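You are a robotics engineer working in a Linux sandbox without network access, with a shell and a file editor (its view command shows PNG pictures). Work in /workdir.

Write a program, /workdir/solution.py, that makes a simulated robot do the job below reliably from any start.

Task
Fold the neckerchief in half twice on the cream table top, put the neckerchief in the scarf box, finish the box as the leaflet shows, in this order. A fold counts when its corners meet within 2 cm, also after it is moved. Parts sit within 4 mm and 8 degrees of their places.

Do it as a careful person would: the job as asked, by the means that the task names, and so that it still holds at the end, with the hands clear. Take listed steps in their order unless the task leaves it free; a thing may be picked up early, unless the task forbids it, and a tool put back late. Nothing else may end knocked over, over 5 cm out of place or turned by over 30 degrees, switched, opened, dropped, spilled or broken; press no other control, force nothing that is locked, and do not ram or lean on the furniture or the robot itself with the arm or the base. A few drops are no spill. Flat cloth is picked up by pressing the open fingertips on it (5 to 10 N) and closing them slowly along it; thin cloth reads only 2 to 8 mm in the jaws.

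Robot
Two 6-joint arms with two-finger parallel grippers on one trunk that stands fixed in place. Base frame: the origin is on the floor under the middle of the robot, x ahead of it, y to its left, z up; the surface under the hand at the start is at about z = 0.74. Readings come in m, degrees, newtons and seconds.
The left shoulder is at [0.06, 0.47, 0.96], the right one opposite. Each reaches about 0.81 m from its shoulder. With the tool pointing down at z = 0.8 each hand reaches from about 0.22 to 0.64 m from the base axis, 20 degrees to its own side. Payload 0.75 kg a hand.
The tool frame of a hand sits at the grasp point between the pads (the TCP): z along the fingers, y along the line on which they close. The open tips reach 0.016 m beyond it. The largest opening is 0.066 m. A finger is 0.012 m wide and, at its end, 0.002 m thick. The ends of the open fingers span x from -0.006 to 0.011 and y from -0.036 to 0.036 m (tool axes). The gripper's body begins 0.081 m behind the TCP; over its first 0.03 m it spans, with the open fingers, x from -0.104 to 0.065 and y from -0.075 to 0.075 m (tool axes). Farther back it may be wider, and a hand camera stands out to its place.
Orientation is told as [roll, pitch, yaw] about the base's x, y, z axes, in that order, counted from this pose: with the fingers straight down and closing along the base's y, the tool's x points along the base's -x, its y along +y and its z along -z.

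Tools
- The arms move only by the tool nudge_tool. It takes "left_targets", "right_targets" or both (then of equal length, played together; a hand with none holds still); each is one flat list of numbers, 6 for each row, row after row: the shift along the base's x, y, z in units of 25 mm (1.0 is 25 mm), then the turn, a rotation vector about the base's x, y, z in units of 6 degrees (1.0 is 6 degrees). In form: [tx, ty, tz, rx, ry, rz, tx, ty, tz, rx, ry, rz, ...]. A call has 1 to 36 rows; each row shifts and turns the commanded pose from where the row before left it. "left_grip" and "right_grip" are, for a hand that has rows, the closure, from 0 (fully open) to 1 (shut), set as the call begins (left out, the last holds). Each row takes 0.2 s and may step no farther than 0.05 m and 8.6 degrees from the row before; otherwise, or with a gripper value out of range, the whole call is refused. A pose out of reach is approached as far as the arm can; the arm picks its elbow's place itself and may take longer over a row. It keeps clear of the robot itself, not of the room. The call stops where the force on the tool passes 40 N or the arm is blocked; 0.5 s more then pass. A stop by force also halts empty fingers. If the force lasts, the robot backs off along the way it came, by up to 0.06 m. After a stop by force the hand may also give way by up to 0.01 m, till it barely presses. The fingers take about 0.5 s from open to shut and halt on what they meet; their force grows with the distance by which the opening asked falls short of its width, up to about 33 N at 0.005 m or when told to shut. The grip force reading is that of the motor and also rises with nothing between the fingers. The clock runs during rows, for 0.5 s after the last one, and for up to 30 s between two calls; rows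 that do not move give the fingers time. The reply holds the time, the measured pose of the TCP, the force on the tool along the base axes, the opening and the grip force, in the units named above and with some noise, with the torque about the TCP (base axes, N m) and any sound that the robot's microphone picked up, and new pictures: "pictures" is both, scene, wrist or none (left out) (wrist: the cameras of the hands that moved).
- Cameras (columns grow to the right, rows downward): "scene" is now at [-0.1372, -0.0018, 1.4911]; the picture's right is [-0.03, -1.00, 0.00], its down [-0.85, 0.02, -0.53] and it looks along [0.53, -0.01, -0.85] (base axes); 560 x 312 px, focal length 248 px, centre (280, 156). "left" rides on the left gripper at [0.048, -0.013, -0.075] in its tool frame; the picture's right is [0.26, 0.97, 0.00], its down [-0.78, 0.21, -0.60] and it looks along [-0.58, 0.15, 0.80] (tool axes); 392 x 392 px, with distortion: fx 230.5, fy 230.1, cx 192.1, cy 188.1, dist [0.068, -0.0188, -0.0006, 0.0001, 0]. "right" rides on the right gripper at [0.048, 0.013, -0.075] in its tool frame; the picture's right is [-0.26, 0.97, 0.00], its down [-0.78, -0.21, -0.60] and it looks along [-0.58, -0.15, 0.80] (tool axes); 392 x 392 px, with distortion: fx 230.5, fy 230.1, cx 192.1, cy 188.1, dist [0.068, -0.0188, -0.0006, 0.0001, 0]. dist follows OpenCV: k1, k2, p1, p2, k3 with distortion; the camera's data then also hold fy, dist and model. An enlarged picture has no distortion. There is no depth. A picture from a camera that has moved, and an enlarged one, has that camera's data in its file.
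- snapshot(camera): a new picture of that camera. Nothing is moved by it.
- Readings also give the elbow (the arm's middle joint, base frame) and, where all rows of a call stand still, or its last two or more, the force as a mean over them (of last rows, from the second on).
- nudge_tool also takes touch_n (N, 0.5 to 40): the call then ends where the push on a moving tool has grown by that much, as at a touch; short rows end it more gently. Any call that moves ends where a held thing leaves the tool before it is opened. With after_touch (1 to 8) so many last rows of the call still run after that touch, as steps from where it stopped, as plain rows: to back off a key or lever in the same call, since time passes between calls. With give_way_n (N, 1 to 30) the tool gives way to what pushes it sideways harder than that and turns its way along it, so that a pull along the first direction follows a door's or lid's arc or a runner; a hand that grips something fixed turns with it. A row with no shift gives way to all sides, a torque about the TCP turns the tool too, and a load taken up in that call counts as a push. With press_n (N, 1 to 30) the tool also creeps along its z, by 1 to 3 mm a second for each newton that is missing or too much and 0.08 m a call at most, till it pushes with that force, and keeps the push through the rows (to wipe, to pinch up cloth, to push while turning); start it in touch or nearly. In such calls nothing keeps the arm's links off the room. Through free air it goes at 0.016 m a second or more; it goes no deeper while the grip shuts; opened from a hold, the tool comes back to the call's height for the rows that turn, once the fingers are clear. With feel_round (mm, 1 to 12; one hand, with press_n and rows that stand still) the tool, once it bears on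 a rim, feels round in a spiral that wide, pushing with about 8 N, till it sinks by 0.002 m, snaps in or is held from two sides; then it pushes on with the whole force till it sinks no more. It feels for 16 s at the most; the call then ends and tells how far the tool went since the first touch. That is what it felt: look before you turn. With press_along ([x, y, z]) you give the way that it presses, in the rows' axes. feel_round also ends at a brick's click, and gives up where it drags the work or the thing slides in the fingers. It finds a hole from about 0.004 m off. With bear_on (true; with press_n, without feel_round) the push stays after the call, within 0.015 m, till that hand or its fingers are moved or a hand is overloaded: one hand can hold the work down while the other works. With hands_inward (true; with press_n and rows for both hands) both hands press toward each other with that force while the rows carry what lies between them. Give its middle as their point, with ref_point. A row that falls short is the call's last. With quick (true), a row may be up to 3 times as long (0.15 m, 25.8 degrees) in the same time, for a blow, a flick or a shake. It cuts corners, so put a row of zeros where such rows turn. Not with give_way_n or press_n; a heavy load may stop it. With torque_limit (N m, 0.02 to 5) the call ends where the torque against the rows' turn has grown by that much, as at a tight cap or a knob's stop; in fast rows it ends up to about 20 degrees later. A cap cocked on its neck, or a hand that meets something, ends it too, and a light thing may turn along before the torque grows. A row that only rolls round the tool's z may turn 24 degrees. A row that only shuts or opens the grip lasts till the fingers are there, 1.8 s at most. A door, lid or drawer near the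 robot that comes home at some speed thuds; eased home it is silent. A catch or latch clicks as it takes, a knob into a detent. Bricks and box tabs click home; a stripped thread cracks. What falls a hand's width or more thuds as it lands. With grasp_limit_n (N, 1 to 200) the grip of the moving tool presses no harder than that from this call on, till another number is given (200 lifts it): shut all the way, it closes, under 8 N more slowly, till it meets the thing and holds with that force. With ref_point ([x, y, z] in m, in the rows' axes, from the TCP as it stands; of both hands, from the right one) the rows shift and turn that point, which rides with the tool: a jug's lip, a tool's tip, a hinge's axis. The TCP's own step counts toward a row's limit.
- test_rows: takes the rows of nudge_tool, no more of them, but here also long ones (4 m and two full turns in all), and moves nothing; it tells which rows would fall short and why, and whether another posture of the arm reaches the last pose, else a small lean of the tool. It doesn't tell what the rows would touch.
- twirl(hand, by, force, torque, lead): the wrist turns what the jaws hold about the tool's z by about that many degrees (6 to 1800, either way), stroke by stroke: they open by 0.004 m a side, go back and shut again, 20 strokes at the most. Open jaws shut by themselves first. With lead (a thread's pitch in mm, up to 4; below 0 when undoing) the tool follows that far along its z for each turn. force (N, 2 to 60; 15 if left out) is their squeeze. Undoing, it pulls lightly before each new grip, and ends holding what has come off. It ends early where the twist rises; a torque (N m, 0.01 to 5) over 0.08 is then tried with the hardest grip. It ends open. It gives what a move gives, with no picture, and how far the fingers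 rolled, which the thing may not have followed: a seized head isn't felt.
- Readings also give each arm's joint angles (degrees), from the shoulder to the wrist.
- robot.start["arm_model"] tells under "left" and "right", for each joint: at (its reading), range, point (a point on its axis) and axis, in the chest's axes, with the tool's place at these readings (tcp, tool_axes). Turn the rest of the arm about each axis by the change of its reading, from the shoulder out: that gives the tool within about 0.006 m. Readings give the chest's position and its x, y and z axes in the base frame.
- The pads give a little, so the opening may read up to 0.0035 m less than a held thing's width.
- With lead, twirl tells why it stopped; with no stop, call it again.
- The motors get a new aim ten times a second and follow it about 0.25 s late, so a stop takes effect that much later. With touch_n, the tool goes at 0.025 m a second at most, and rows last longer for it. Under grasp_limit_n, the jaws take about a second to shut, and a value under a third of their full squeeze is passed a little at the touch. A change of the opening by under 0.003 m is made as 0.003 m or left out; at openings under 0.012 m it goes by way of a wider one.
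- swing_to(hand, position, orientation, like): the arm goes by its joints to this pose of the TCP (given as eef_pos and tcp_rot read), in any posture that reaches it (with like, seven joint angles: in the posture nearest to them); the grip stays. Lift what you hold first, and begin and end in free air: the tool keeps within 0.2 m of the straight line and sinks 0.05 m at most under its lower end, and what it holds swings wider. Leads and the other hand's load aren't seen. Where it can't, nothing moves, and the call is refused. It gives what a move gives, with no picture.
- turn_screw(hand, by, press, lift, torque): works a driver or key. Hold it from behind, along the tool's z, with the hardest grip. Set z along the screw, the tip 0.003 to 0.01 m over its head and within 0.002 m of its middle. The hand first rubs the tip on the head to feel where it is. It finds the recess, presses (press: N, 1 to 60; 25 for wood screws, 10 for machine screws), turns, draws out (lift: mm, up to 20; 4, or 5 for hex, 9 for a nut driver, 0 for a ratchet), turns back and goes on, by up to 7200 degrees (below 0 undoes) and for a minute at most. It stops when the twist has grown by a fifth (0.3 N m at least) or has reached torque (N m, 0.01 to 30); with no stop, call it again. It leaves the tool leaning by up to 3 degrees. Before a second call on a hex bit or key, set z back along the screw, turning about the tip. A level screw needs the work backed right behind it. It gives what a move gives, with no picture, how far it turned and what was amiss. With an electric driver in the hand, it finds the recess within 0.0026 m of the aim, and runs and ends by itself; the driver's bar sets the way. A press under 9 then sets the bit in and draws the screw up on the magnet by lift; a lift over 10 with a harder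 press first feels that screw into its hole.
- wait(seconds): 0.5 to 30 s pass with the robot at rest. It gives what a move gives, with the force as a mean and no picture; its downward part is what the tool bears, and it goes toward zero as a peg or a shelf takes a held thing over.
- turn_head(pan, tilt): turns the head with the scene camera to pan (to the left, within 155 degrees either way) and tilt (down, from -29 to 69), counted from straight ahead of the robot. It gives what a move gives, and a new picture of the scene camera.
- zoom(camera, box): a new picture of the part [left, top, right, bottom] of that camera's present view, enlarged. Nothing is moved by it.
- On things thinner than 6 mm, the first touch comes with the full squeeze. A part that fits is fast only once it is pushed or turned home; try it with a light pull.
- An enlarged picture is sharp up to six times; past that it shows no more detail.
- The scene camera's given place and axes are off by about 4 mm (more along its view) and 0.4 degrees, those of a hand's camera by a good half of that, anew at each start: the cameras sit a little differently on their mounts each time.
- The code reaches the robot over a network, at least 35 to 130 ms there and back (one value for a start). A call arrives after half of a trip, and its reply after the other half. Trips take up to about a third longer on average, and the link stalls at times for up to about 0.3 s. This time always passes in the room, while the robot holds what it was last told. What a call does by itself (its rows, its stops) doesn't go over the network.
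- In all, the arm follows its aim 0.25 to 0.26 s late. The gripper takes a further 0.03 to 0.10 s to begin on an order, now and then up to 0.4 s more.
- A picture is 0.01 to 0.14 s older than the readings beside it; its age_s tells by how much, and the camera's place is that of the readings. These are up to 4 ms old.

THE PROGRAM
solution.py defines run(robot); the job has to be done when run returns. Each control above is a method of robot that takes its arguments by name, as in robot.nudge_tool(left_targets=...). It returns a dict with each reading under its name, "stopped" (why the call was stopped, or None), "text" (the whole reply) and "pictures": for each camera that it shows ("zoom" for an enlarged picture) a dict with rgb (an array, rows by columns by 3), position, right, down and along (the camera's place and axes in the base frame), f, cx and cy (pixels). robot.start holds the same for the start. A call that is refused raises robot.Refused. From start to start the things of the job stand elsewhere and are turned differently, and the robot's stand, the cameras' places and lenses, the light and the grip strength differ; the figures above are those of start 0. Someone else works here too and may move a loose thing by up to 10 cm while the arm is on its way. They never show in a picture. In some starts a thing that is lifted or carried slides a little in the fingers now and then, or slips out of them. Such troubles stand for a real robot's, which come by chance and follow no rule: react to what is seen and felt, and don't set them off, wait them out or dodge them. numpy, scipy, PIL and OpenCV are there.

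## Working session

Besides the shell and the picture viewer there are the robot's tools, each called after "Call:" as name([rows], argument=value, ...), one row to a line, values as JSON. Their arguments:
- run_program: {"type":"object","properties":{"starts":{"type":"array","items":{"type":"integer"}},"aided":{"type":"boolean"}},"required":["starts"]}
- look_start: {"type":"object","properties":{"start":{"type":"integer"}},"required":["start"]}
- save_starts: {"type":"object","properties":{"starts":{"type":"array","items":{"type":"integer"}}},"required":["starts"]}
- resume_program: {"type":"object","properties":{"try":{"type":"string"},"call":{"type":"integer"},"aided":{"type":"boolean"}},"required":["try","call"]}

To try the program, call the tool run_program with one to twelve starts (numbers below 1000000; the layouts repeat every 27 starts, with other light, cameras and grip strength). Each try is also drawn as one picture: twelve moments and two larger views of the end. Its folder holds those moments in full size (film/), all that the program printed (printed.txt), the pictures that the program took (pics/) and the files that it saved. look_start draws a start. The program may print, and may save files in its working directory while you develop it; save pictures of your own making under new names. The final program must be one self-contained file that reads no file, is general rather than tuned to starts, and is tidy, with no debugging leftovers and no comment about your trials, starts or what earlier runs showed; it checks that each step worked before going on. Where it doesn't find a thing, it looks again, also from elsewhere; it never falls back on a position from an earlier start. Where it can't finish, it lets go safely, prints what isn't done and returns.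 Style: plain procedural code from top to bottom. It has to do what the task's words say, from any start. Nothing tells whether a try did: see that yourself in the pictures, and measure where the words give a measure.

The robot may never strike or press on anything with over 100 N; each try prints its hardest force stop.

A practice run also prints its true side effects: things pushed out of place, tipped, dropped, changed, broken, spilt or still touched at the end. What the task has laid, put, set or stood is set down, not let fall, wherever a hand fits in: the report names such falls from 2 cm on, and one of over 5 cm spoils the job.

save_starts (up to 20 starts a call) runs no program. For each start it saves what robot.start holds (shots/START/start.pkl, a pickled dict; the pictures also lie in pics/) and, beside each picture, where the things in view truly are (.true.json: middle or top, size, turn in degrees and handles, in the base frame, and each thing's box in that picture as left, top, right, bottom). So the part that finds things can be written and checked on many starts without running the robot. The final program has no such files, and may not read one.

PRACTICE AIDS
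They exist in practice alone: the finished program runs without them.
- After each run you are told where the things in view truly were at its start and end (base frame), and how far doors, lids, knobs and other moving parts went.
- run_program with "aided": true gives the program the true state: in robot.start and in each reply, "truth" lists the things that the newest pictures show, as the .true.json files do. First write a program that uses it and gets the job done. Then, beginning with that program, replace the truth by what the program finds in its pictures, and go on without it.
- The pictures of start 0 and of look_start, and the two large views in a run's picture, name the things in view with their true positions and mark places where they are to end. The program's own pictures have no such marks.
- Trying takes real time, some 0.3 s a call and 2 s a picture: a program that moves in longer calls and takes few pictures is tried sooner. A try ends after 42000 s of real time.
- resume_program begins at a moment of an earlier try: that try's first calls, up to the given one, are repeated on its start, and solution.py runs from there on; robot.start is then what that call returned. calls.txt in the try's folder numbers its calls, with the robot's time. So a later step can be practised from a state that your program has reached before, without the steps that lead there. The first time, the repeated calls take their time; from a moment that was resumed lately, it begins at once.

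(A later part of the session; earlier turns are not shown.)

```bash
cd /workdir; cat dev/p7b_fold.py
```

```text
# ---------------------------------------------------------------- folding

MIDDLE_HOLD = np.array([CLOTH / 2, 0.014])
MIDDLE_PATCHES = [patch((CLOTH / 2 - half, CLOTH / 2 + half), (0.006, depth)) for half, depth in ((0.06, 0.15), (0.09, 0.18), (0.045, 0.21))]


def ahead():
    """How much farther off than usual the table begins."""
    return max(W["near"] - 0.222, 0.0)


def edge_middle(plan, edge):
    """The sheet at the middle of an edge, set along it by the dots and by the stripe's length from the corners."""
    sheet, stripe = edge[3, 0], 0.0172
    middle = on_sheet(sheet, (CLOTH / 2, stripe))
    fits = [fit_print(plan, sheet, uv) for uv in MIDDLE_PATCHES]
    shifts = [0.0] + [(on_sheet(fit, (CLOTH / 2, stripe)) - middle) @ sheet[1] for fit, miss in fits if miss < 0.15]
    for first, way in ((0, 1), (6, -1)):
        if all((i, 0) in edge for i in range(first, 3, way)):
            points = [on_sheet(edge[i, 0], (NODES[i] - way * (NODES[0] - stripe) * (i == first), stripe)) for i in range(first, 3 + way, way)]
            shifts.append(way * (CLOTH / 2 - stripe - sum(map(dist, points, points[1:]))))
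    note("middle", np.array(shifts) * 1000)
    return np.vstack([sheet[0] + np.median(shifts) * sheet[1], sheet[1:]])


def pinch_pair(plan, spots):
    """Both hands pinch their spots (xy, yaw, lean), after a close look."""
    hover(spots)
    seen = {hand: close_look(hand, plan, spot[0]) for hand, spot in spots.items()}
    return all(xy is not None for xy in seen.values()) and pinch({hand: (seen[hand], *spots[hand][1:]) for hand in spots})


def middle_spots(plan, edges):
    """Pinches (xy, yaw, lean) for both hands at the middles of two opposite edges; None if there are none."""
    choices = []
    for pair in zip(edges, edges[2:] + edges[:2]):
        if all((3, 0) in edge for edge in pair) and pair[0][3, 0][2] @ heading(-90) > 0.6:
            sheets = {hand: edge_middle(plan, edge) for hand, edge in zip(HANDS, pair)}
            spots, total = {}, 0
            for hand, sheet in sheets.items():
                xy = on_sheet(sheet, MIDDLE_HOLD)
                cost, yaw, lean = pinch_choice(hand, xy, sheet[1], bearing(sheet[2]))
                spots[hand], total = (xy, yaw, lean), total + cost
            choices.append((total, spots))
    cost, spots = min(choices, key=lambda choice: choice[0], default=(np.inf, None))
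    return spots if cost < 4 else None


def bar_poses(grips, x, y, height, line, rolls, toes=(0, 0)):
    """The hands' poses at the ends of a fold that runs from the right hand to the left one in the direction `line`.

    grips: each hand's distance from the fold's middle and its yaw from `line`.
    rolls: the hands' turns about the fold; toes: their leans toward its middle.
    """
    poses = {}
    for hand, roll, toe in zip(HANDS, np.broadcast_to(rolls, 2), toes):
        half, yaw = grips[hand]
        point = above(np.array([x, y]) + SIDE[hand] * half * heading(line), height)
        R = turn(np.append(-np.radians(roll) * heading(line), 0)) @ tool_pose(point, line + yaw, -SIDE[hand] * toe, line)[:3, :3]
        poses[hand] = frame(point - TIP * R[:, 2], R)
    return poses


def fold_pose(xy, height, line, roll, toe):
    """The right hand's pose on a fold that it holds alone."""
    return bar_poses(dict.fromkeys(HANDS, (0.0, 180)), *xy, height, line, roll, (0, toe))["right"]


def carry_bar(grips, path, step=0.03, **options):
    """Takes the fold through (x, y, height, line, rolls, toes); tells whether it has got there and is still held."""
    poses = [bar_poses(grips, *point) for point in path]
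    glide({hand: [both[hand] for both in poses] for hand in HANDS}, step, **options)
    note("bar", [((pose(hand) - poses[-1][hand])[:3, 3] * 1000).round() for hand in HANDS], [opening(hand) for hand in HANDS])
    return holds_cloth(*HANDS) and all(gap(pose(hand), poses[-1][hand])[0] < 0.04 for hand in HANDS)


def lay_bar(grips, path, tag):
    """Lets the cloth hang still at the path's first point, then lays it down briskly, so that its hems do not tuck under."""
    if not carry_bar(grips, path[:1], rest=8):
        return False
    oc("hang" + tag)
    mark("hang" + tag)
    return carry_bar(grips, path[1:], 0.125, quick=True, rest=1)


def leave_fold(*hands):
    still(hands, 3, dict.fromkeys(hands, 0.02))
    glide({hand: [shifted(pose(hand), -0.03 * pose(hand)[:3, 2]), shifted(pose(hand), -0.05 * pose(hand)[:3, 2] + 0.04 * UP)]
           for hand in hands}, step=0.012)


FIRST_LAY = [(0.59, 0.185, 95), (0.51, 0.165, 100), (0.435, 0.13, 95), (0.393, 0.09, 78), (0.373, 0.055, 60), (0.361, 0.03, 46),
             (0.355, 0.016, 36)]


def first_fold(plan, spots):
    """Lifts the cloth by the middles of two edges, so that it hangs double, and lays it down toward the robot."""
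    if not pinch_pair(plan, spots):
        return False
    left, right = (spots[hand][0] for hand in HANDS)
    middle, line = (left + right) / 2, wrap(bearing(left - right) - 90) + 90
    grips = {hand: (0.182, 180 * round((yaw - line) / 180)) for hand, (_, yaw, _) in spots.items()}
    out, y = ahead(), W["fold line"]
    lay = [(x + out, y, height, 90, roll, (-5, -5)) for x, height, roll in FIRST_LAY]
    if not carry_bar(grips, [(*middle, 0.12, line, 0), (*middle, 0.24, line, 10), (0.48 + out, y, 0.25, 90, 24), (0.55 + out, y, 0.24, 90, 70), lay[0]]):
        return False
    if not lay_bar(grips, lay, "A"):
        return False
    carry_bar(grips, [(0.32 + out, y, 0.014, 90, 18), (0.262 + out, y, 0.014, 90, 0)], 0.015)
    meet("laidA")
    leave_fold(*HANDS)
    return True


def cloth_ends(plan, start, way):
    """How far the cloth goes on from a point in this way."""
    filled = cloth_outline(plan)[1].astype(np.float32)
    steps = np.arange(0, 0.25, 0.001)
    inside = map_coordinates(filled, ((start + steps[:, None] * unit(way) - plan["low"]) / plan["cell"]).T, order=1)
    return float(steps[np.argmax(np.r_[inside[:-1], 0] < 0.5)])


def edge_step(plan, xy, way):
    """How far from xy, in this way, the upper layer ends (told by its stripe), the lowest one, and the fingers begin."""
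    steps = np.arange(-0.035, 0.03, 0.0005)
    points = xy + steps[:, None, None] * way + np.linspace(-0.03, 0.03, 61)[:, None] * [-way[1], way[0]]
    ink, red, dark = (map_coordinates(plan[part].astype(np.float32), np.moveaxis((points - plan["low"]) / plan["cell"], -1, 0), order=1)
                      for part in ("ink", "red", "dark"))
    white = np.clip(ink[:, 18:-18].mean(1) - 0.3, 0, 1) * (abs(steps + 0.0172) < 0.009)
    last = steps[red[:, 18:-18].mean(1) > 0.5].max(initial=steps[0])
    dark = cv2.connectedComponents((dark > 0.3).astype(np.uint8))[1]
    dark = (dark > 0) & np.isin(dark, dark[-20:])
    fingers = [steps[side.any(1)].min(initial=steps[-1]) for side in np.array_split(dark, 2, 1)]
    return float(white @ steps / max(white.sum(), 1e-6)) + 0.0172, float(last), float(np.mean(fingers))


def pinch_step(plan, xy, out):
    """The right hand pinches both layers at their open edge. On two free layers it would take only the upper one.

    So the leaning tips stand on the strip by which the lower layer juts out, and its ridge lifts the upper one into the pads.
    """
    yaw, aim = bearing(out), 0.009
    lean = next((lean for lean in (30, 34, 38) if reaches("right", tool_pose(above(xy + out * 0.02, 0.0), yaw, lean))), 42)
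    hover({"right": (xy, yaw, lean)})
    xy = close_look("right", plan, xy)
    for _ in range(4 * (xy is not None)):
        press_on({"right": (xy + out * aim, yaw, lean)}, 0.005)
        view = hand_view("right")
        top, low, fingers = edge_step(cloth_plan(view, xy - 0.06, xy + 0.06, cell=0.001), xy, out)
        miss = fingers - min((top + low) / 2 - 0.001, top + 0.003)
        dump("step", (view, xy, out))
        note("step", np.array([top, low, fingers, miss]) * 1000)
        if low - top < 0.003:
            break
        if abs(miss) < 0.0018:
            gather(["right"])
            return holds_cloth("right")
        aim -= np.clip(miss, -0.008, 0.008)
    return False


# Way still to go, height, rolls and toes.
SECOND_LAY = [(0.235, 0.195, 78, (12, 15)), (0.155, 0.17, 82, (12, 15)), (0.08, 0.13, 78, (14, 15)), (0.038, 0.09, (56, 70), (14, 15)),
              (0.018, 0.055, (34, 62), (12, 13)), (0.006, 0.03, (16, 56), (10, 11)), (0.0, 0.018, (6, 50), (10, 10))]


def second_lay(y):
    """The way of a fold that runs away from the robot at y: it is turned aslant, where both hands can roll back, and laid."""
    *end, line = (np.interp(y, (-0.075, -0.045, 0.047), values)
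                  for values in ((0.39, 0.387, 0.355), (-0.08, -0.045, 0.025), (123, 130, 137)))
    return [(*(end + way * heading(line - 90)), height, line, rolls, toes) for way, height, rolls, toes in SECOND_LAY]


def second_fold(plan, rim, spine, out):
    """Lifts the doubled cloth by the middles of its open edge and of its fold, and lays it down again."""
    if not pinch_step(plan, rim, out):
        return False
    yaw, aside = bearing(out), 41 + 250 * rim[1]
    glide({"right": [fold_pose(tips("right")[:2], 0.016, yaw + 180, aside, 8)]}, step=0.01, rest=1)
    xy = spine + out * 0.011
    lean = next((lean for lean in (0, 4) if reaches("left", tool_pose(above(xy, 0.0), yaw, lean))), 8)
    hover({"left": (xy, yaw, lean)}, 0.1)
    seen = close_look("left", plan, xy)
    press_on({"left": (xy if seen is None else seen, yaw, lean)}, 0.002)
    length = dist(tips("left")[:2], tips("right")[:2])
    gather(["left"])
    note("length", length)
    mark("heldB")
    if not holds_cloth(*HANDS):
        return False
    grips = dict.fromkeys(HANDS, (length / 2, 180))
    middle, lay = (tips("left") + tips("right"))[:2] / 2, second_lay(W["fold line"])
    if not carry_bar(grips, [(*middle, 0.06, yaw + 180, (0, aside), (lean, 8)), (*(middle + [0.005, 0.01]), 0.13, 180, (-5, aside + 10), (4, 8)),
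                             (*(middle + [0.02, 0.025]), 0.22, 170, (0, aside + 20), (5, 10)),
                             (*lay[1][:2], 0.23, lay[0][3] + 5, (40, 68), (10, 15)), (*lay[0][:2], 0.22, *lay[0][3:]), lay[0]]):
        return False
    if not lay_bar(grips, lay, "B"):
        return False
    meet("laidB")
    mark("laidB")
    leave_square()
    return True


def leave_square():
    """Lets go of the square, drawn round a little so that its closed corner lies well clear of the robot."""
    leave_fold("left")
    *_, line, (_, roll), (_, toe) = second_lay(W["fold line"])[-1]
    glide({"right": [fold_pose(tips("right")[:2] + 0.07 * heading(line - 145), 0.016, line + 18, roll - 14, toe)]}, step=0.012)
    leave_fold("right")


SCOOP_SPAN, SCOOP_LEAN = 0.034, 45


def scoop_pose(xy, way):
    """The pose in which the lower fingertip stands on the table at xy and points this way."""
    T = tool_pose(above(xy, 0.0), way + 90, SCOOP_LEAN, way)
    return shifted(T, (SCOOP_SPAN / 2 + 0.002) * T[:3, 1] * np.sign(T[2, 1]) + 0.002 * UP)


def scoop(edge, inward):
    """The right hand slides one finger under the fold at `edge`, about in the direction `inward`, and shuts."""
    blocks = blocks_but("cloth")
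    for way in inward + np.array([0, -10, 10, -20, 20, -30, 30]):
        start, end = (scoop_pose(edge + along * heading(way), way) for along in (-0.024, 0.02))
        if abs(wrap(way - outward("right", edge))) > 20 and clearance(gripper_points(start, SCOOP_SPAN), blocks) > 0.018 and reaches(
                "right", tool_pose(above(edge, 0.1), way + 90, 20, way), shifted(start, UP * 0.06), start, end):
            break
    else:
        raise Trouble("the folded neckerchief cannot be reached")
    swing({"right": tool_pose(above(edge, 0.1), way + 90, 20, way)}, grips={"right": SCOOP_SPAN})
    come_down({"right": start}, SCOOP_SPAN)
    still(["right"], 6, press_n=3, press_along=[0, 0, -1])
    note("scoop", edge, inward, way, (pose("right") - start)[:3, 3] * 1000)
    peek("scoop", ["right"])
    step = np.r_[(end - pose("right"))[:2, 3] / 16, 0, 0, 0, 0]
    nudge({"right": [step] * 16 + [np.zeros(6)] * 2}, press_n=3, press_along=[0, 0, -1])
    note("slid", (pose("right") - end)[:3, 3] * 1000)
    peek("slid", ["right"])
    still(["right"], 10, {"right": 0}, press_n=3, press_along=[0, 0, -1], grasp_limit_n=8)
    note("scooped", opening("right"))
    lift(["right"], 0.02)
    note("raised", opening("right"))
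    return holds_cloth("right")


TRAIL = 0.14                                # the square swings round behind the hand like a trailer of this length
BOX_WAY = [(0.04, 0.08), (0.04, 0.045), (-0.055, -0.051)]       # this and the next are in the box's frame
COMPARTMENT, COMPARTMENT_HALF, BOX_FLOOR = np.array([-0.029, 0.0]), 0.123, 0.004


def overhang(plan, corner, way, across):
    """How far lower layers jut out in this way at a corner of the upper one."""
    outline = plan["low"] + cloth_outline(plan)[0] * plan["cell"] - corner
    outline = outline[(abs(outline @ unit(across)) < 0.03) & (outline @ unit(way) > -0.03)]
    return float(np.percentile(outline @ unit(way), 90)) if len(outline) else np.inf


def share_covered(plan):
    return cloth_outline(plan)[1].sum() * (plan["cell"] / CLOTH) ** 2


def square_in_box():
    """Of a cloth that lies well folded at the box: the shift that would centre it, and its turn from the walls. Otherwise None."""
    view = look_at(carton_corners("box", W["box"]), 0.02)
    plan = cloth_plan(view, W["box"][:2] - [0.2, 0.2], W["box"][:2] + [0.16, 0.22], BOX_FLOOR + 0.003)
    dump("boxed", view)
    sheets = flat_part(plan, [sheet for sheet, _ in find_corners(plan, 0.5)])
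    if (0, 0) not in sheets or len(sheets) < 3 or share_covered(plan) > 0.32:
        return None
    corner, u, v = sheets[0, 0]
    juts = overhang(plan, corner, -u, v), overhang(plan, corner, -v, u)
    sheet = sheets.get((1, 1), sheets[0, 0])
    shift = apply(flat_frame(W["box"]), [*COMPARTMENT, 0])[:2] - on_sheet(sheet, (CLOTH / 4, CLOTH / 4))
    turned = wrap(bearing(sheet[1] + sheet[2]) - 45 - W["box"][2], 90)
    note("IN BOX", np.array(juts) * 1000, len(sheets), share_covered(plan), shift * 1000, turned)
    return (shift, turned) if max(juts) < 0.018 else None


def draw_into_box(trailing):
    """The right hand draws the square, whose middle lies in the direction `trailing` from it, over the box's wall.

    It never pushes the cloth, and the last stretch, across the compartment, turns the square in line with the walls.
    """
    box, xy = flat_frame(W["box"]), tips("right")[:2]
    twist, path, lean = yaw_of("right") - trailing, [], SCOOP_LEAN
    goals = apply(box, np.c_[BOX_WAY, np.zeros(len(BOX_WAY))])[:, :2]
    for goal in goals:
        while dist(xy, goal) > 0.008 and len(path) < 120:
            turned = np.clip(wrap(bearing(xy - goal) - trailing), -75, 75)
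            xy = xy - 0.01 * heading(trailing + turned)
            trailing += np.degrees(0.01 / TRAIL * np.sin(np.radians(turned)))
            to_wall = apply(np.linalg.inv(box), [*xy, 0])[1] - SHAPES["box"][0][1]
            height = min(np.interp(to_wall, (0.03, 0.13), (0.075, 0.03)), np.interp(dist(xy, goals[-1]), (0, 0.15), (0.028, 0.075)))
            lean = max(lean - 3, 12)
            yaw = np.clip(trailing + twist, *outward("right", xy) + np.array([-150, 150]))
            path.append(tool_pose(above(xy, height), yaw, lean, yaw - 90))
    note("draw", len(path), trailing)
    for part in (path[:4:2], path[4::2] + path[-1:]):
        glide({"right": part}, step=0.021, rest=1)
        if not holds_cloth("right") or gap(pose("right"), part[-1])[0] > 0.03:
            return
    square = square_in_box()
    shift = 0.025 * unit(goals[-1] - goals[-2]) if square is None else square[0]
    xy = np.clip(apply(np.linalg.inv(box), [*(tips("right")[:2] + shift), 0])[:2], (-0.115, -0.098), (0.0, 0.0))
    glide({"right": [tool_pose(above(apply(box, [*xy, 0]), 0.022), yaw)]}, step=0.01, rest=1)
    still(["right"], 3, {"right": 0.02})
    lift(["right"], 0.08)
```

```bash
cd /workdir; cat dev/p7c_job.py dev/p8_dev.py dev/x_util.py dev/m_all.py dev/mock.py dev/build.py
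```

```text
# ---------------------------------------------------------------- the neckerchief, from the heap into the box

def edge_holds(plan, corner, corners):
    """Where the edge that begins at a flat corner can be pinched: (length from the corner, sheet)."""
    holds = [(CORNER_HOLD[0], corner)] + follow_edge(plan, corner)
    for other in corners:
        way = unit(other[0] - corner[0])
        if 0.3 < dist(other[0], corner[0]) < 0.41 and other[2] @ corner[2] > 0.5 and min(corner[1] @ way, -other[1] @ way) > 0.8:
            return holds + [(CLOTH - CORNER_HOLD[0], np.array([on_sheet(other, (CLOTH, 0)), -other[1], other[2]]))]
    return holds


def edge_pair(plan, corners):
    """Pinches (xy, yaw, lean) for both hands on one edge, as far apart as can be, with the length of edge between them
    and the way in which the cloth lies from it; None if there are none."""
    ways, best = [way for sheet in corners for way in (sheet, flipped(sheet))], (0.17, None)
    for corner in ways:
        holds = edge_holds(plan, corner, ways)
        if holds[-1][0] - holds[0][0] < best[0]:
            continue
        pinches = {hand: [(u, xy, *pinch_choice(hand, xy, sheet[1], wrap(bearing(sheet[1]) - 90, 180)))
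                          for u, sheet in holds for xy in [on_sheet(sheet, (u, CORNER_HOLD[1]))]] for hand in HANDS}
        for u, left, cost, *left_grip in pinches["left"]:
            for v, right, more, *right_grip in pinches["right"]:
                score = abs(u - v) - 0.008 * (cost + more) + 0.03 * (unit(left - right)[1] - 1)
                if score > best[0] and left[1] > right[1] and dist(left, right) > 0.19:
                    best = score, ({"left": (left, *left_grip), "right": (right, *right_grip)}, abs(u - v), corner[2])
    return best[1]


def spread_by_edge(plan, spots, length, inward):
    if pinch_pair(plan, spots):
        line, half = bearing(spots["left"][0] - spots["right"][0]), (length - 0.036) / 2
        yaws = {hand: 180 * round((yaw + 90 - line) / 180) for hand, (_, yaw, _) in spots.items()}
        note("edge pair", length, line, yaws)
        if haul_both([(np.clip(tips("left")[0] / 2 + tips("right")[0] / 2, 0.35, 0.5), 0.2)], half, yaws):
            lay_flat(half, yaws, inward @ heading(line - 90) > 0)


def spread_from_heap(attempt):
    yaws = hang_by_two_corners(attempt)
    if yaws is not None and haul_both([(0.48, 0.15), (0.48, 0.28)], 0.112, yaws):
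        half = pull_taut(0.29)
        if holds_cloth(*HANDS):
            lay_flat(half, yaws, True)


def cloth_astray():
    """Whether much of the cloth lies on the box or the lid, or away from the middle of the table."""
    cartons = np.vstack([carton_blocks(name) for name in SHAPES])
    return len(W["cloth"]) > 0 and np.mean([abs(xy[1] - cloth_middle()) > 0.3 or xy[0] > 0.7 or clearance([above(xy, 0.0)], cartons) < 0
                                            for xy in W["cloth"]]) > 0.3


def fetch_cloth(attempt):
    """Pinches the cloth where it lies, clear of the box's walls, and lifts it to the middle of the table."""
    middle, box = np.median(W["cloth"], axis=0), flat_frame(W["box"])
    hand = "right" if middle[1] < cloth_middle() else "left"
    in_box = np.abs(apply(np.linalg.inv(box), np.c_[W["cloth"], np.zeros(len(W["cloth"]))])[:, :2] - [-0.029, 0]).max(1) < 0.085
    for k in np.argsort(np.linalg.norm(W["cloth"] - middle, axis=1))[attempt % 3:]:
        xy, way = W["cloth"][k], W["box"][2] + 45 * (attempt % 4 // 2) + 90 * (attempt % 2)
        cost, yaw, lean = (0, wrap(way, 180), 0) if in_box[k] and hand == "right" else pinch_choice(hand, xy, heading(way))
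        if cost < 3:
            hover({hand: (xy, yaw, lean)})
            if pinch({hand: (xy, yaw, lean)}, 0.008):
                haul({hand: [(*xy, 0.25, yaw), (*(xy + unit(shoulder(hand)[:2] - xy) * 0.05), 0.42, yaw),
                             (0.36, cloth_middle() + SIDE[hand] * 0.1, 0.4, outward(hand, (0.36, 0)))]})
            return


def fold_point(plan, sheets, i):
    """Where the i-th line of nodes goes round the fold, and how much longer the print makes the half under it."""
    j = max(j for k, j in sheets if k == i and j < 3)
    inner = on_sheet(sheets[i, j], NODES[[i, j]])
    rest = cloth_ends(plan, inner, sheets[i, j][2])
    point = inner + unit(sheets[i, j][2]) * rest
    return point, CLOTH - NODES[j] - rest - dist(point, on_sheet(sheets[i, 0], (NODES[i], 0)))


def read_fold(plan, edges):
    """Of a cloth that is well folded once: the middles of its open edge and of its fold, and the way from the fold to
    that edge. Otherwise None."""
    for edge in edges:
        if all(node in edge for node in ((0, 0), (3, 0), (6, 0), (3, 2))) and edge[3, 0][2][0] < -0.9 and 0.45 < share_covered(plan) < 0.58:
            for i, u, side in ((0, 0, -1), (6, CLOTH, 1)):
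                sheet = edge[i, 0]
                corner, out, aside = on_sheet(sheet, (u, 0)), -sheet[2], side * sheet[1]
                step, shear, longer = overhang(plan, corner, out, aside), overhang(plan, corner, aside, out), fold_point(plan, edge, i)[1]
                note("ONCE", np.array([step, shear, longer]) * 1000)
                if not (-0.002 < step < 0.013 and shear < 0.01 and -0.005 < longer < 0.026):
                    return None
            sheet = edge_middle(plan, edge)
            return on_sheet(sheet, (CLOTH / 2, 0)), fold_point(plan, edge, 3)[0], heading(bearing(sheet[1] * np.sign(sheet[1][1])) - 90)
    return None


def read_square(plan, sheets):
    """Of a cloth that is well folded twice: its sheets, told so that v runs toward the last fold. Otherwise None."""
    if not all(node in sheets for node in ((0, 0), (0, 1), (1, 0), (1, 1))) or not 0.21 < share_covered(plan) < 0.31:
        return None
    turned = {(j, i): flipped(sheet) for (i, j), sheet in sheets.items()}
    sheets, turned = sorted((sheets, turned), key=lambda told: told[1, 1][2] @ heading(40))
    corner, u, v = sheets[0, 0]
    juts = overhang(plan, corner, -u, v), overhang(plan, corner, -v, u)
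    longer = fold_point(plan, sheets, 1)[1], fold_point(plan, turned, 1)[1]
    note("TWICE", np.array([*juts, *longer]) * 1000, share_covered(plan))
    return sheets if max(juts) < 0.013 and -0.015 < longer[0] < 0.022 and -0.014 < longer[1] < 0.026 else None


def box_square(plan, sheets, attempt):
    """Takes the square next to its closed corner, which stands a little off the table, and draws it into the box."""
    sheet = sheets.get((2, 2), sheets[1, 1])
    inner = on_sheet(sheet, (CLOTH / 2 - (0.017, 0.005, 0.035)[attempt % 3], 0.15))
    edge = inner + unit(sheet[2]) * cloth_ends(plan, inner, sheet[2])
    box = locate_carton("box")[0]
    W["box"] = W["box"] if box is None else box
    if scoop(edge, bearing(-sheet[2]) - 25):
        draw_into_box(bearing(on_sheet(sheet, (CLOTH / 4, CLOTH / 4)) - edge))


def cloth_boxed():
    """Whether the cloth lies folded in its compartment."""
    inside = [clearance([above(xy, 0.0)], carton_blocks("box")) < 0 for xy in W["cloth"]]
    square = square_in_box() if np.sum(inside) > 0.6 * len(inside) else None
    if square is None:
        return False
    meet("BOXED")
    shift, turned = square
    return CLOTH / 4 * abs(heading(turned)).sum() + abs(shift @ flat_frame(W["box"])[:2, :2]).max() < COMPARTMENT_HALF + 0.035


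def next_step(attempt, done):
    """Looks at the cloth and does what comes next for it. Gives that step's name; `done` lists the earlier ones."""
    def fresh(name, times=2):
        return done[-times:] != [name] * times
    if cloth_astray():
        fetch_cloth(attempt)
        return "fetch"
    plan = see_cloth()
    corners = [sheet for sheet, _ in find_corners(plan, 0.4)]
    edges = by_edges(flat_part(plan, corners))
    note("NODES", len(corners), len(edges[0]))
    true_state(plan)  # DEV
    square = read_square(plan, edges[0]) if fresh("box", 4) else None
    if square is not None:
        box_square(plan, square, done.count("box"))
        return "box"
    fold = read_fold(plan, edges) if fresh("second fold") else None
    if fold is not None:
        second_fold(plan, *fold)
        return "second fold"
    spots = middle_spots(plan, edges) if fresh("first fold") and len(edges[0]) >= (40 if done[-1:] == ["edge"] else 44) else None
    if spots is not None:
        first_fold(plan, spots)
        return "first fold"
    pair = edge_pair(plan, corners) if fresh("edge", 3) else None
    if pair is not None:
        spread_by_edge(plan, *pair)
        return "edge"
    spread_from_heap(attempt)
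    return "heap"


def fold_into_box():
    done = []
    for attempt in range(20):
        try:
            clear_the_table()
            mark("look")
            if cloth_boxed():
                return
            if W["reply"]["time_s"] > OPT["until"]: break  # DEV
            done.append(next_step(attempt, done))
            note("STEP", done[-1])
        except (Trouble, W["robot"].Refused) as trouble:
            note("TROUBLE", trouble, where())
        put_down()
    raise Trouble("the neckerchief is not folded and in the box")


# ======== development only
import pickle, base64, zlib, time
np.set_printoptions(precision=3, suppress=True, linewidth=200)
LOG = open("log.txt", "w")
CALLS = [0]
def note(*a):
    print("%.0f #%d" % (W["reply"]["time_s"], CALLS[0]), *a, file=LOG, flush=True)
class Tap:
    def __init__(self, robot): self._r = robot; self.start = robot.start; self.Refused = robot.Refused
    def __getattr__(self, name):
        def call(**kw):
            r = getattr(self._r, name)(**kw); CALLS[0] += 1
            if r.get("truth"):
                for t in r["truth"]: TRUTH[t["name"] + ("" if "centre" in t else " top")] = t
            if r.get("stopped") and "as much as was asked" not in r["stopped"] or "short" in r["text"]:
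                note("!!", name, r.get("stopped"), [l for l in r["text"].split("\n") if "short" in l])
            for l in r["text"].split("\n"):
                if "sound" in l or "hear" in l: note("~~", l)
            return r
        return call
TRUTH = {}
def mark(name):
    if "MOCK" in globals(): return
    pickle.dump(({k: v for k, v in W.items() if k != "robot" and isinstance(k, str)}, CALLS[0]), open("mark_%03d_%s.pkl" % (CALLS[0], name), "wb"))
    note("MARK", name, CALLS[0])
def dump(name, obj):
    pickle.dump((obj, {k: v for k, v in W.items() if k != "robot" and isinstance(k, str)}, dict(TRUTH)), open("%03d_%s.pkl" % (CALLS[0], name), "wb"))
def begin(robot):
    if STATE:
        st = robot.start
        key = min(STATE, key=lambda k: abs(k[-1] - st.get("time_s", k[-1])) + (np.abs(np.array(k[:-1]) - st["left_joint angles"]).sum() if "left_joint angles" in st else 0))
        state, n = pickle.loads(zlib.decompress(base64.b64decode(STATE[key])))
        W.update(state); W["robot"] = Tap(robot); CALLS[0] = n; W["reply"]["pictures"] = {}
        if "left_eef_pos" in robot.start: W["reply"] = robot.start
        note("resumed", n, list(st)[:6]); look()
        return False
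    W.update(robot=Tap(robot), reply=robot.start, table=0.74, scene={"mount": np.eye(4)})
    load_arms(robot.start)
    return True
def oc(tag=''):
    look()
    if 'neckerchief' not in TRUTH: return None
    t=TRUTH['neckerchief']; note(tag,np.array(t['own_corners']).ravel(),t['lies_open']); return np.array(t['own_corners'])
def st(tag,h):
    r=W['reply']; note(tag,tips(h),r[h+'_ft_force'],r[h+'_grip_width'],r[h+'_gripper_force'])
PEEK=[0]
def peek(tag,hands):
    if PEEK[0]:
        for h in hands: dump("peek_%s_%s"%(tag,h),hand_view(h))
def meet(tag):
    c=oc(tag)
    if c is not None:
        d=sorted((round(1000*dist(c[i],c[j])),i,j) for i in range(4) for j in range(i)); note(tag,'MEET',d[:2],'max',d[-1][0])
    return c
OFFSET={'left':0,'right':0}
def hanging(tag):
    c=oc()
    if c is None: return
    for h in HANDS:
        t=tips(h); k=np.argsort(abs(c[:,1]-t[1]))[:2]; note(tag,h,k,[(c[i]-t)*1000 for i in sorted(k)])
OPT={}
import os
def pick(options):
    k=len(os.listdir('/workdir/runs')); note('PICK',k,options[k%len(options)]); return options[k%len(options)]
C0=[None]
def drawn(tag):
    c=oc()
    if c is not None and C0[0] is not None: note('DRAWN',tag,((c-C0[0])[:,1]*1000).round())
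SHOTS=[]
def where():
    import traceback, sys
    return '<'.join(f.name for f in traceback.extract_tb(sys.exc_info()[2])[::-1])
def true_state(plan):
    c=meet('STATE'); dump('state',plan['view'])
    if c is None: return 'open'
    d=sorted(dist(c[i],c[j]) for i in range(4) for j in range(i))
    if d[-1]<.02: return 'twice'
    o=TRUTH['neckerchief']['lies_open']
    if d[1]<.02 and .34<d[2] and d[-1]<.42 and .42<o<.58: return 'once'
    return 'open'
def zone(V, c=(.42, 0), b=.25): V.append(look_at([above(c, 0)], b))
def brief(tag,h,t0):
    r=W['reply']
    note(tag,'dt %.1f'%(r['time_s']-t0),'z %.4f'%tips(h)[2],'tilt %.1f %.1f'%tuple(np.degrees(pose(h)[2,[1,0]])),'fz',r[h+'_ft_force'][2],'w',r[h+'_grip_width'],'F',r[h+'_gripper_force'])
def crop(v): return {'rgb':cv2.resize(v['rgb'][10:290,56:336],(312,312))}
def guarded(f):
    def run(robot):
        V=[]; begin(robot)
        try: f(V)
        except Exception as e:
            import traceback; note('EXC',' | '.join(l.strip() for l in traceback.format_exc().split('\n') if '~' not in l and '^' not in l)[-420:])
        dump('x',V)
    return run
OPT.update(until=950)
def run(robot):
    V=[]
    def stage(f,*a):
        try: f(*a); note('DONE',f.__name__,*a); return True
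        except Exception as e:
            note('EXC',f.__name__,repr(e)[:200],where())
            try: put_down()
            except Exception as e: note('EXC2',repr(e)[:200],where())
    if begin(robot) and not stage(calibrate): return
    if stage(fold_into_box) or not cloth_astray():
        mark('gifts')
        for name in GIFTS: stage(pack_gift,name)
        park(*HANDS); V.append(look_at(carton_corners('box',W['box']),.02)); meet('END'); mark('lid')
        stage(close_box); park(*HANDS)
    dump('x',V)
"""dry run: python3 dev/mock.py mark.pkl  (runs solution.py on an ideal kinematic robot; pictures are stale)"""
import sys,os,pickle,glob; import numpy as np
os.makedirs('/workdir/tmp/mock',exist_ok=True); f=os.path.abspath(sys.argv[1]); os.chdir('/workdir/tmp/mock')
G={}; exec(compile(open('/workdir/solution.py').read(),'solution.py','exec'),G); W=G['W']
s,n=pickle.load(open(f,'rb')); R=G['Rotation']
def pic(v):
    T=v['given']; return dict(rgb=v['rgb'],position=T[:3,3],right=T[:3,0],down=T[:3,1],along=T[:3,2],f=v['f'][0],cx=v['centre'][0],cy=v['centre'][1])
P=pic(s['overview'])
class Mock:
    class Refused(Exception): pass
    def __init__(m): m.start=dict(s['reply'],pictures={}); m.r=m.start
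    def out(m,**p): m.r=dict(m.r,stopped=None,text='',truth=None,pictures=p); return m.r
    def snapshot(m,camera): return m.out(**{camera:P})
    def zoom(m,camera,box): return m.out(zoom=P)
    def wait(m,seconds): return m.out()
    def nudge_tool(m,**k):
        r=m.r=dict(m.r)
        for h in G['HANDS']:
            if h+'_targets' not in k: continue
            rows=np.reshape(k[h+'_targets'],(-1,6)); lim=3 if k.get('quick') else 1
            assert len(rows)<=36 and np.linalg.norm(rows[:,:3],axis=1).max()<=2*lim and np.linalg.norm(rows[:,3:],axis=1).max()<=1.433*lim,('refused',np.abs(rows).max(0))
            q=G['read_joints'](h,r); T=G['chain'](h,q)[0]; T[:3,3]=T[:3,3]; d=np.array(r[h+'_eef_pos'])-T[:3,3]; qs=[q]
            for row in rows:
                T=G['frame'](T[:3,3]+row[:3]*.025,G['turn'](np.radians(6*row[3:]))@T[:3,:3])
                for j in (0,):
                    q2=G['solve_arm'](h,W[h]['base']@T,q,-5)
                if q2 is None: print('MOCK short row',h,T[:3,3]); break
                q=q2; qs.append(q)
            jump=np.degrees(np.abs(np.diff(qs,axis=0))).max(0) if len(qs)>1 else 0
            if np.max(jump)>25 or len(sys.argv)>2 and np.max(jump)>1: print('MOCK',G['CALLS'][0],h,'rows',len(rows),'q',np.degrees(q).round(),'step',np.round(jump))
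            T=G['chain'](h,q)[0]; a=list(r[h+'_joint angles'])
            for i,j in enumerate(G['JOINTS']): a[j]=float(np.degrees(q[i]))
            r[h+'_joint angles']=a; r[h+'_eef_pos']=T[:3,3]+d*0; r[h+'_tcp_rot']=R.from_matrix(T[:3,:3]@G['FINGERS_DOWN']).as_euler('xyz',degrees=True)
            if h+'_grip' in k: r[h+'_grip_width']=max(.066*(1-k[h+'_grip']),.0032)
        return m.out(**({'left':P,'right':P} if k.get('pictures') else {}))
G['MOCK']=True; G['run'](Mock()); L=open('log.txt').read()
print(L[L.index('EXC'):][-600:] if 'EXC' in L else 'ok')
"""build.py main_file [mark.pkl] : concatenates dev/p*.py + main into solution.py"""
import sys,glob,zlib,base64,pickle
parts=sorted(glob.glob('/workdir/dev/p[1-7]*.py'))+['/workdir/dev/p8_dev.py']
src=''.join(open(p).read() for p in parts)
st={}
for f in sys.argv[2:]:
    b=open(f,'rb').read(); s,n=pickle.loads(b); print(f.split('/')[-2],'resume at call',n)
    s={k:v for k,v in s.items() if k!='overview'}; s['reply']={k:v for k,v in s['reply'].items() if k!='pictures'}
    st[tuple(s['reply']['left_joint angles'])+(s['reply']['time_s'],)]=base64.b64encode(zlib.compress(pickle.dumps((s,n)))).decode()
src+="STATE = %r\n"%st+open("/workdir/dev/x_util.py").read()+open(sys.argv[1]).read()
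compile(src,'solution.py','exec')
open('/workdir/solution.py','w').write(src)
```

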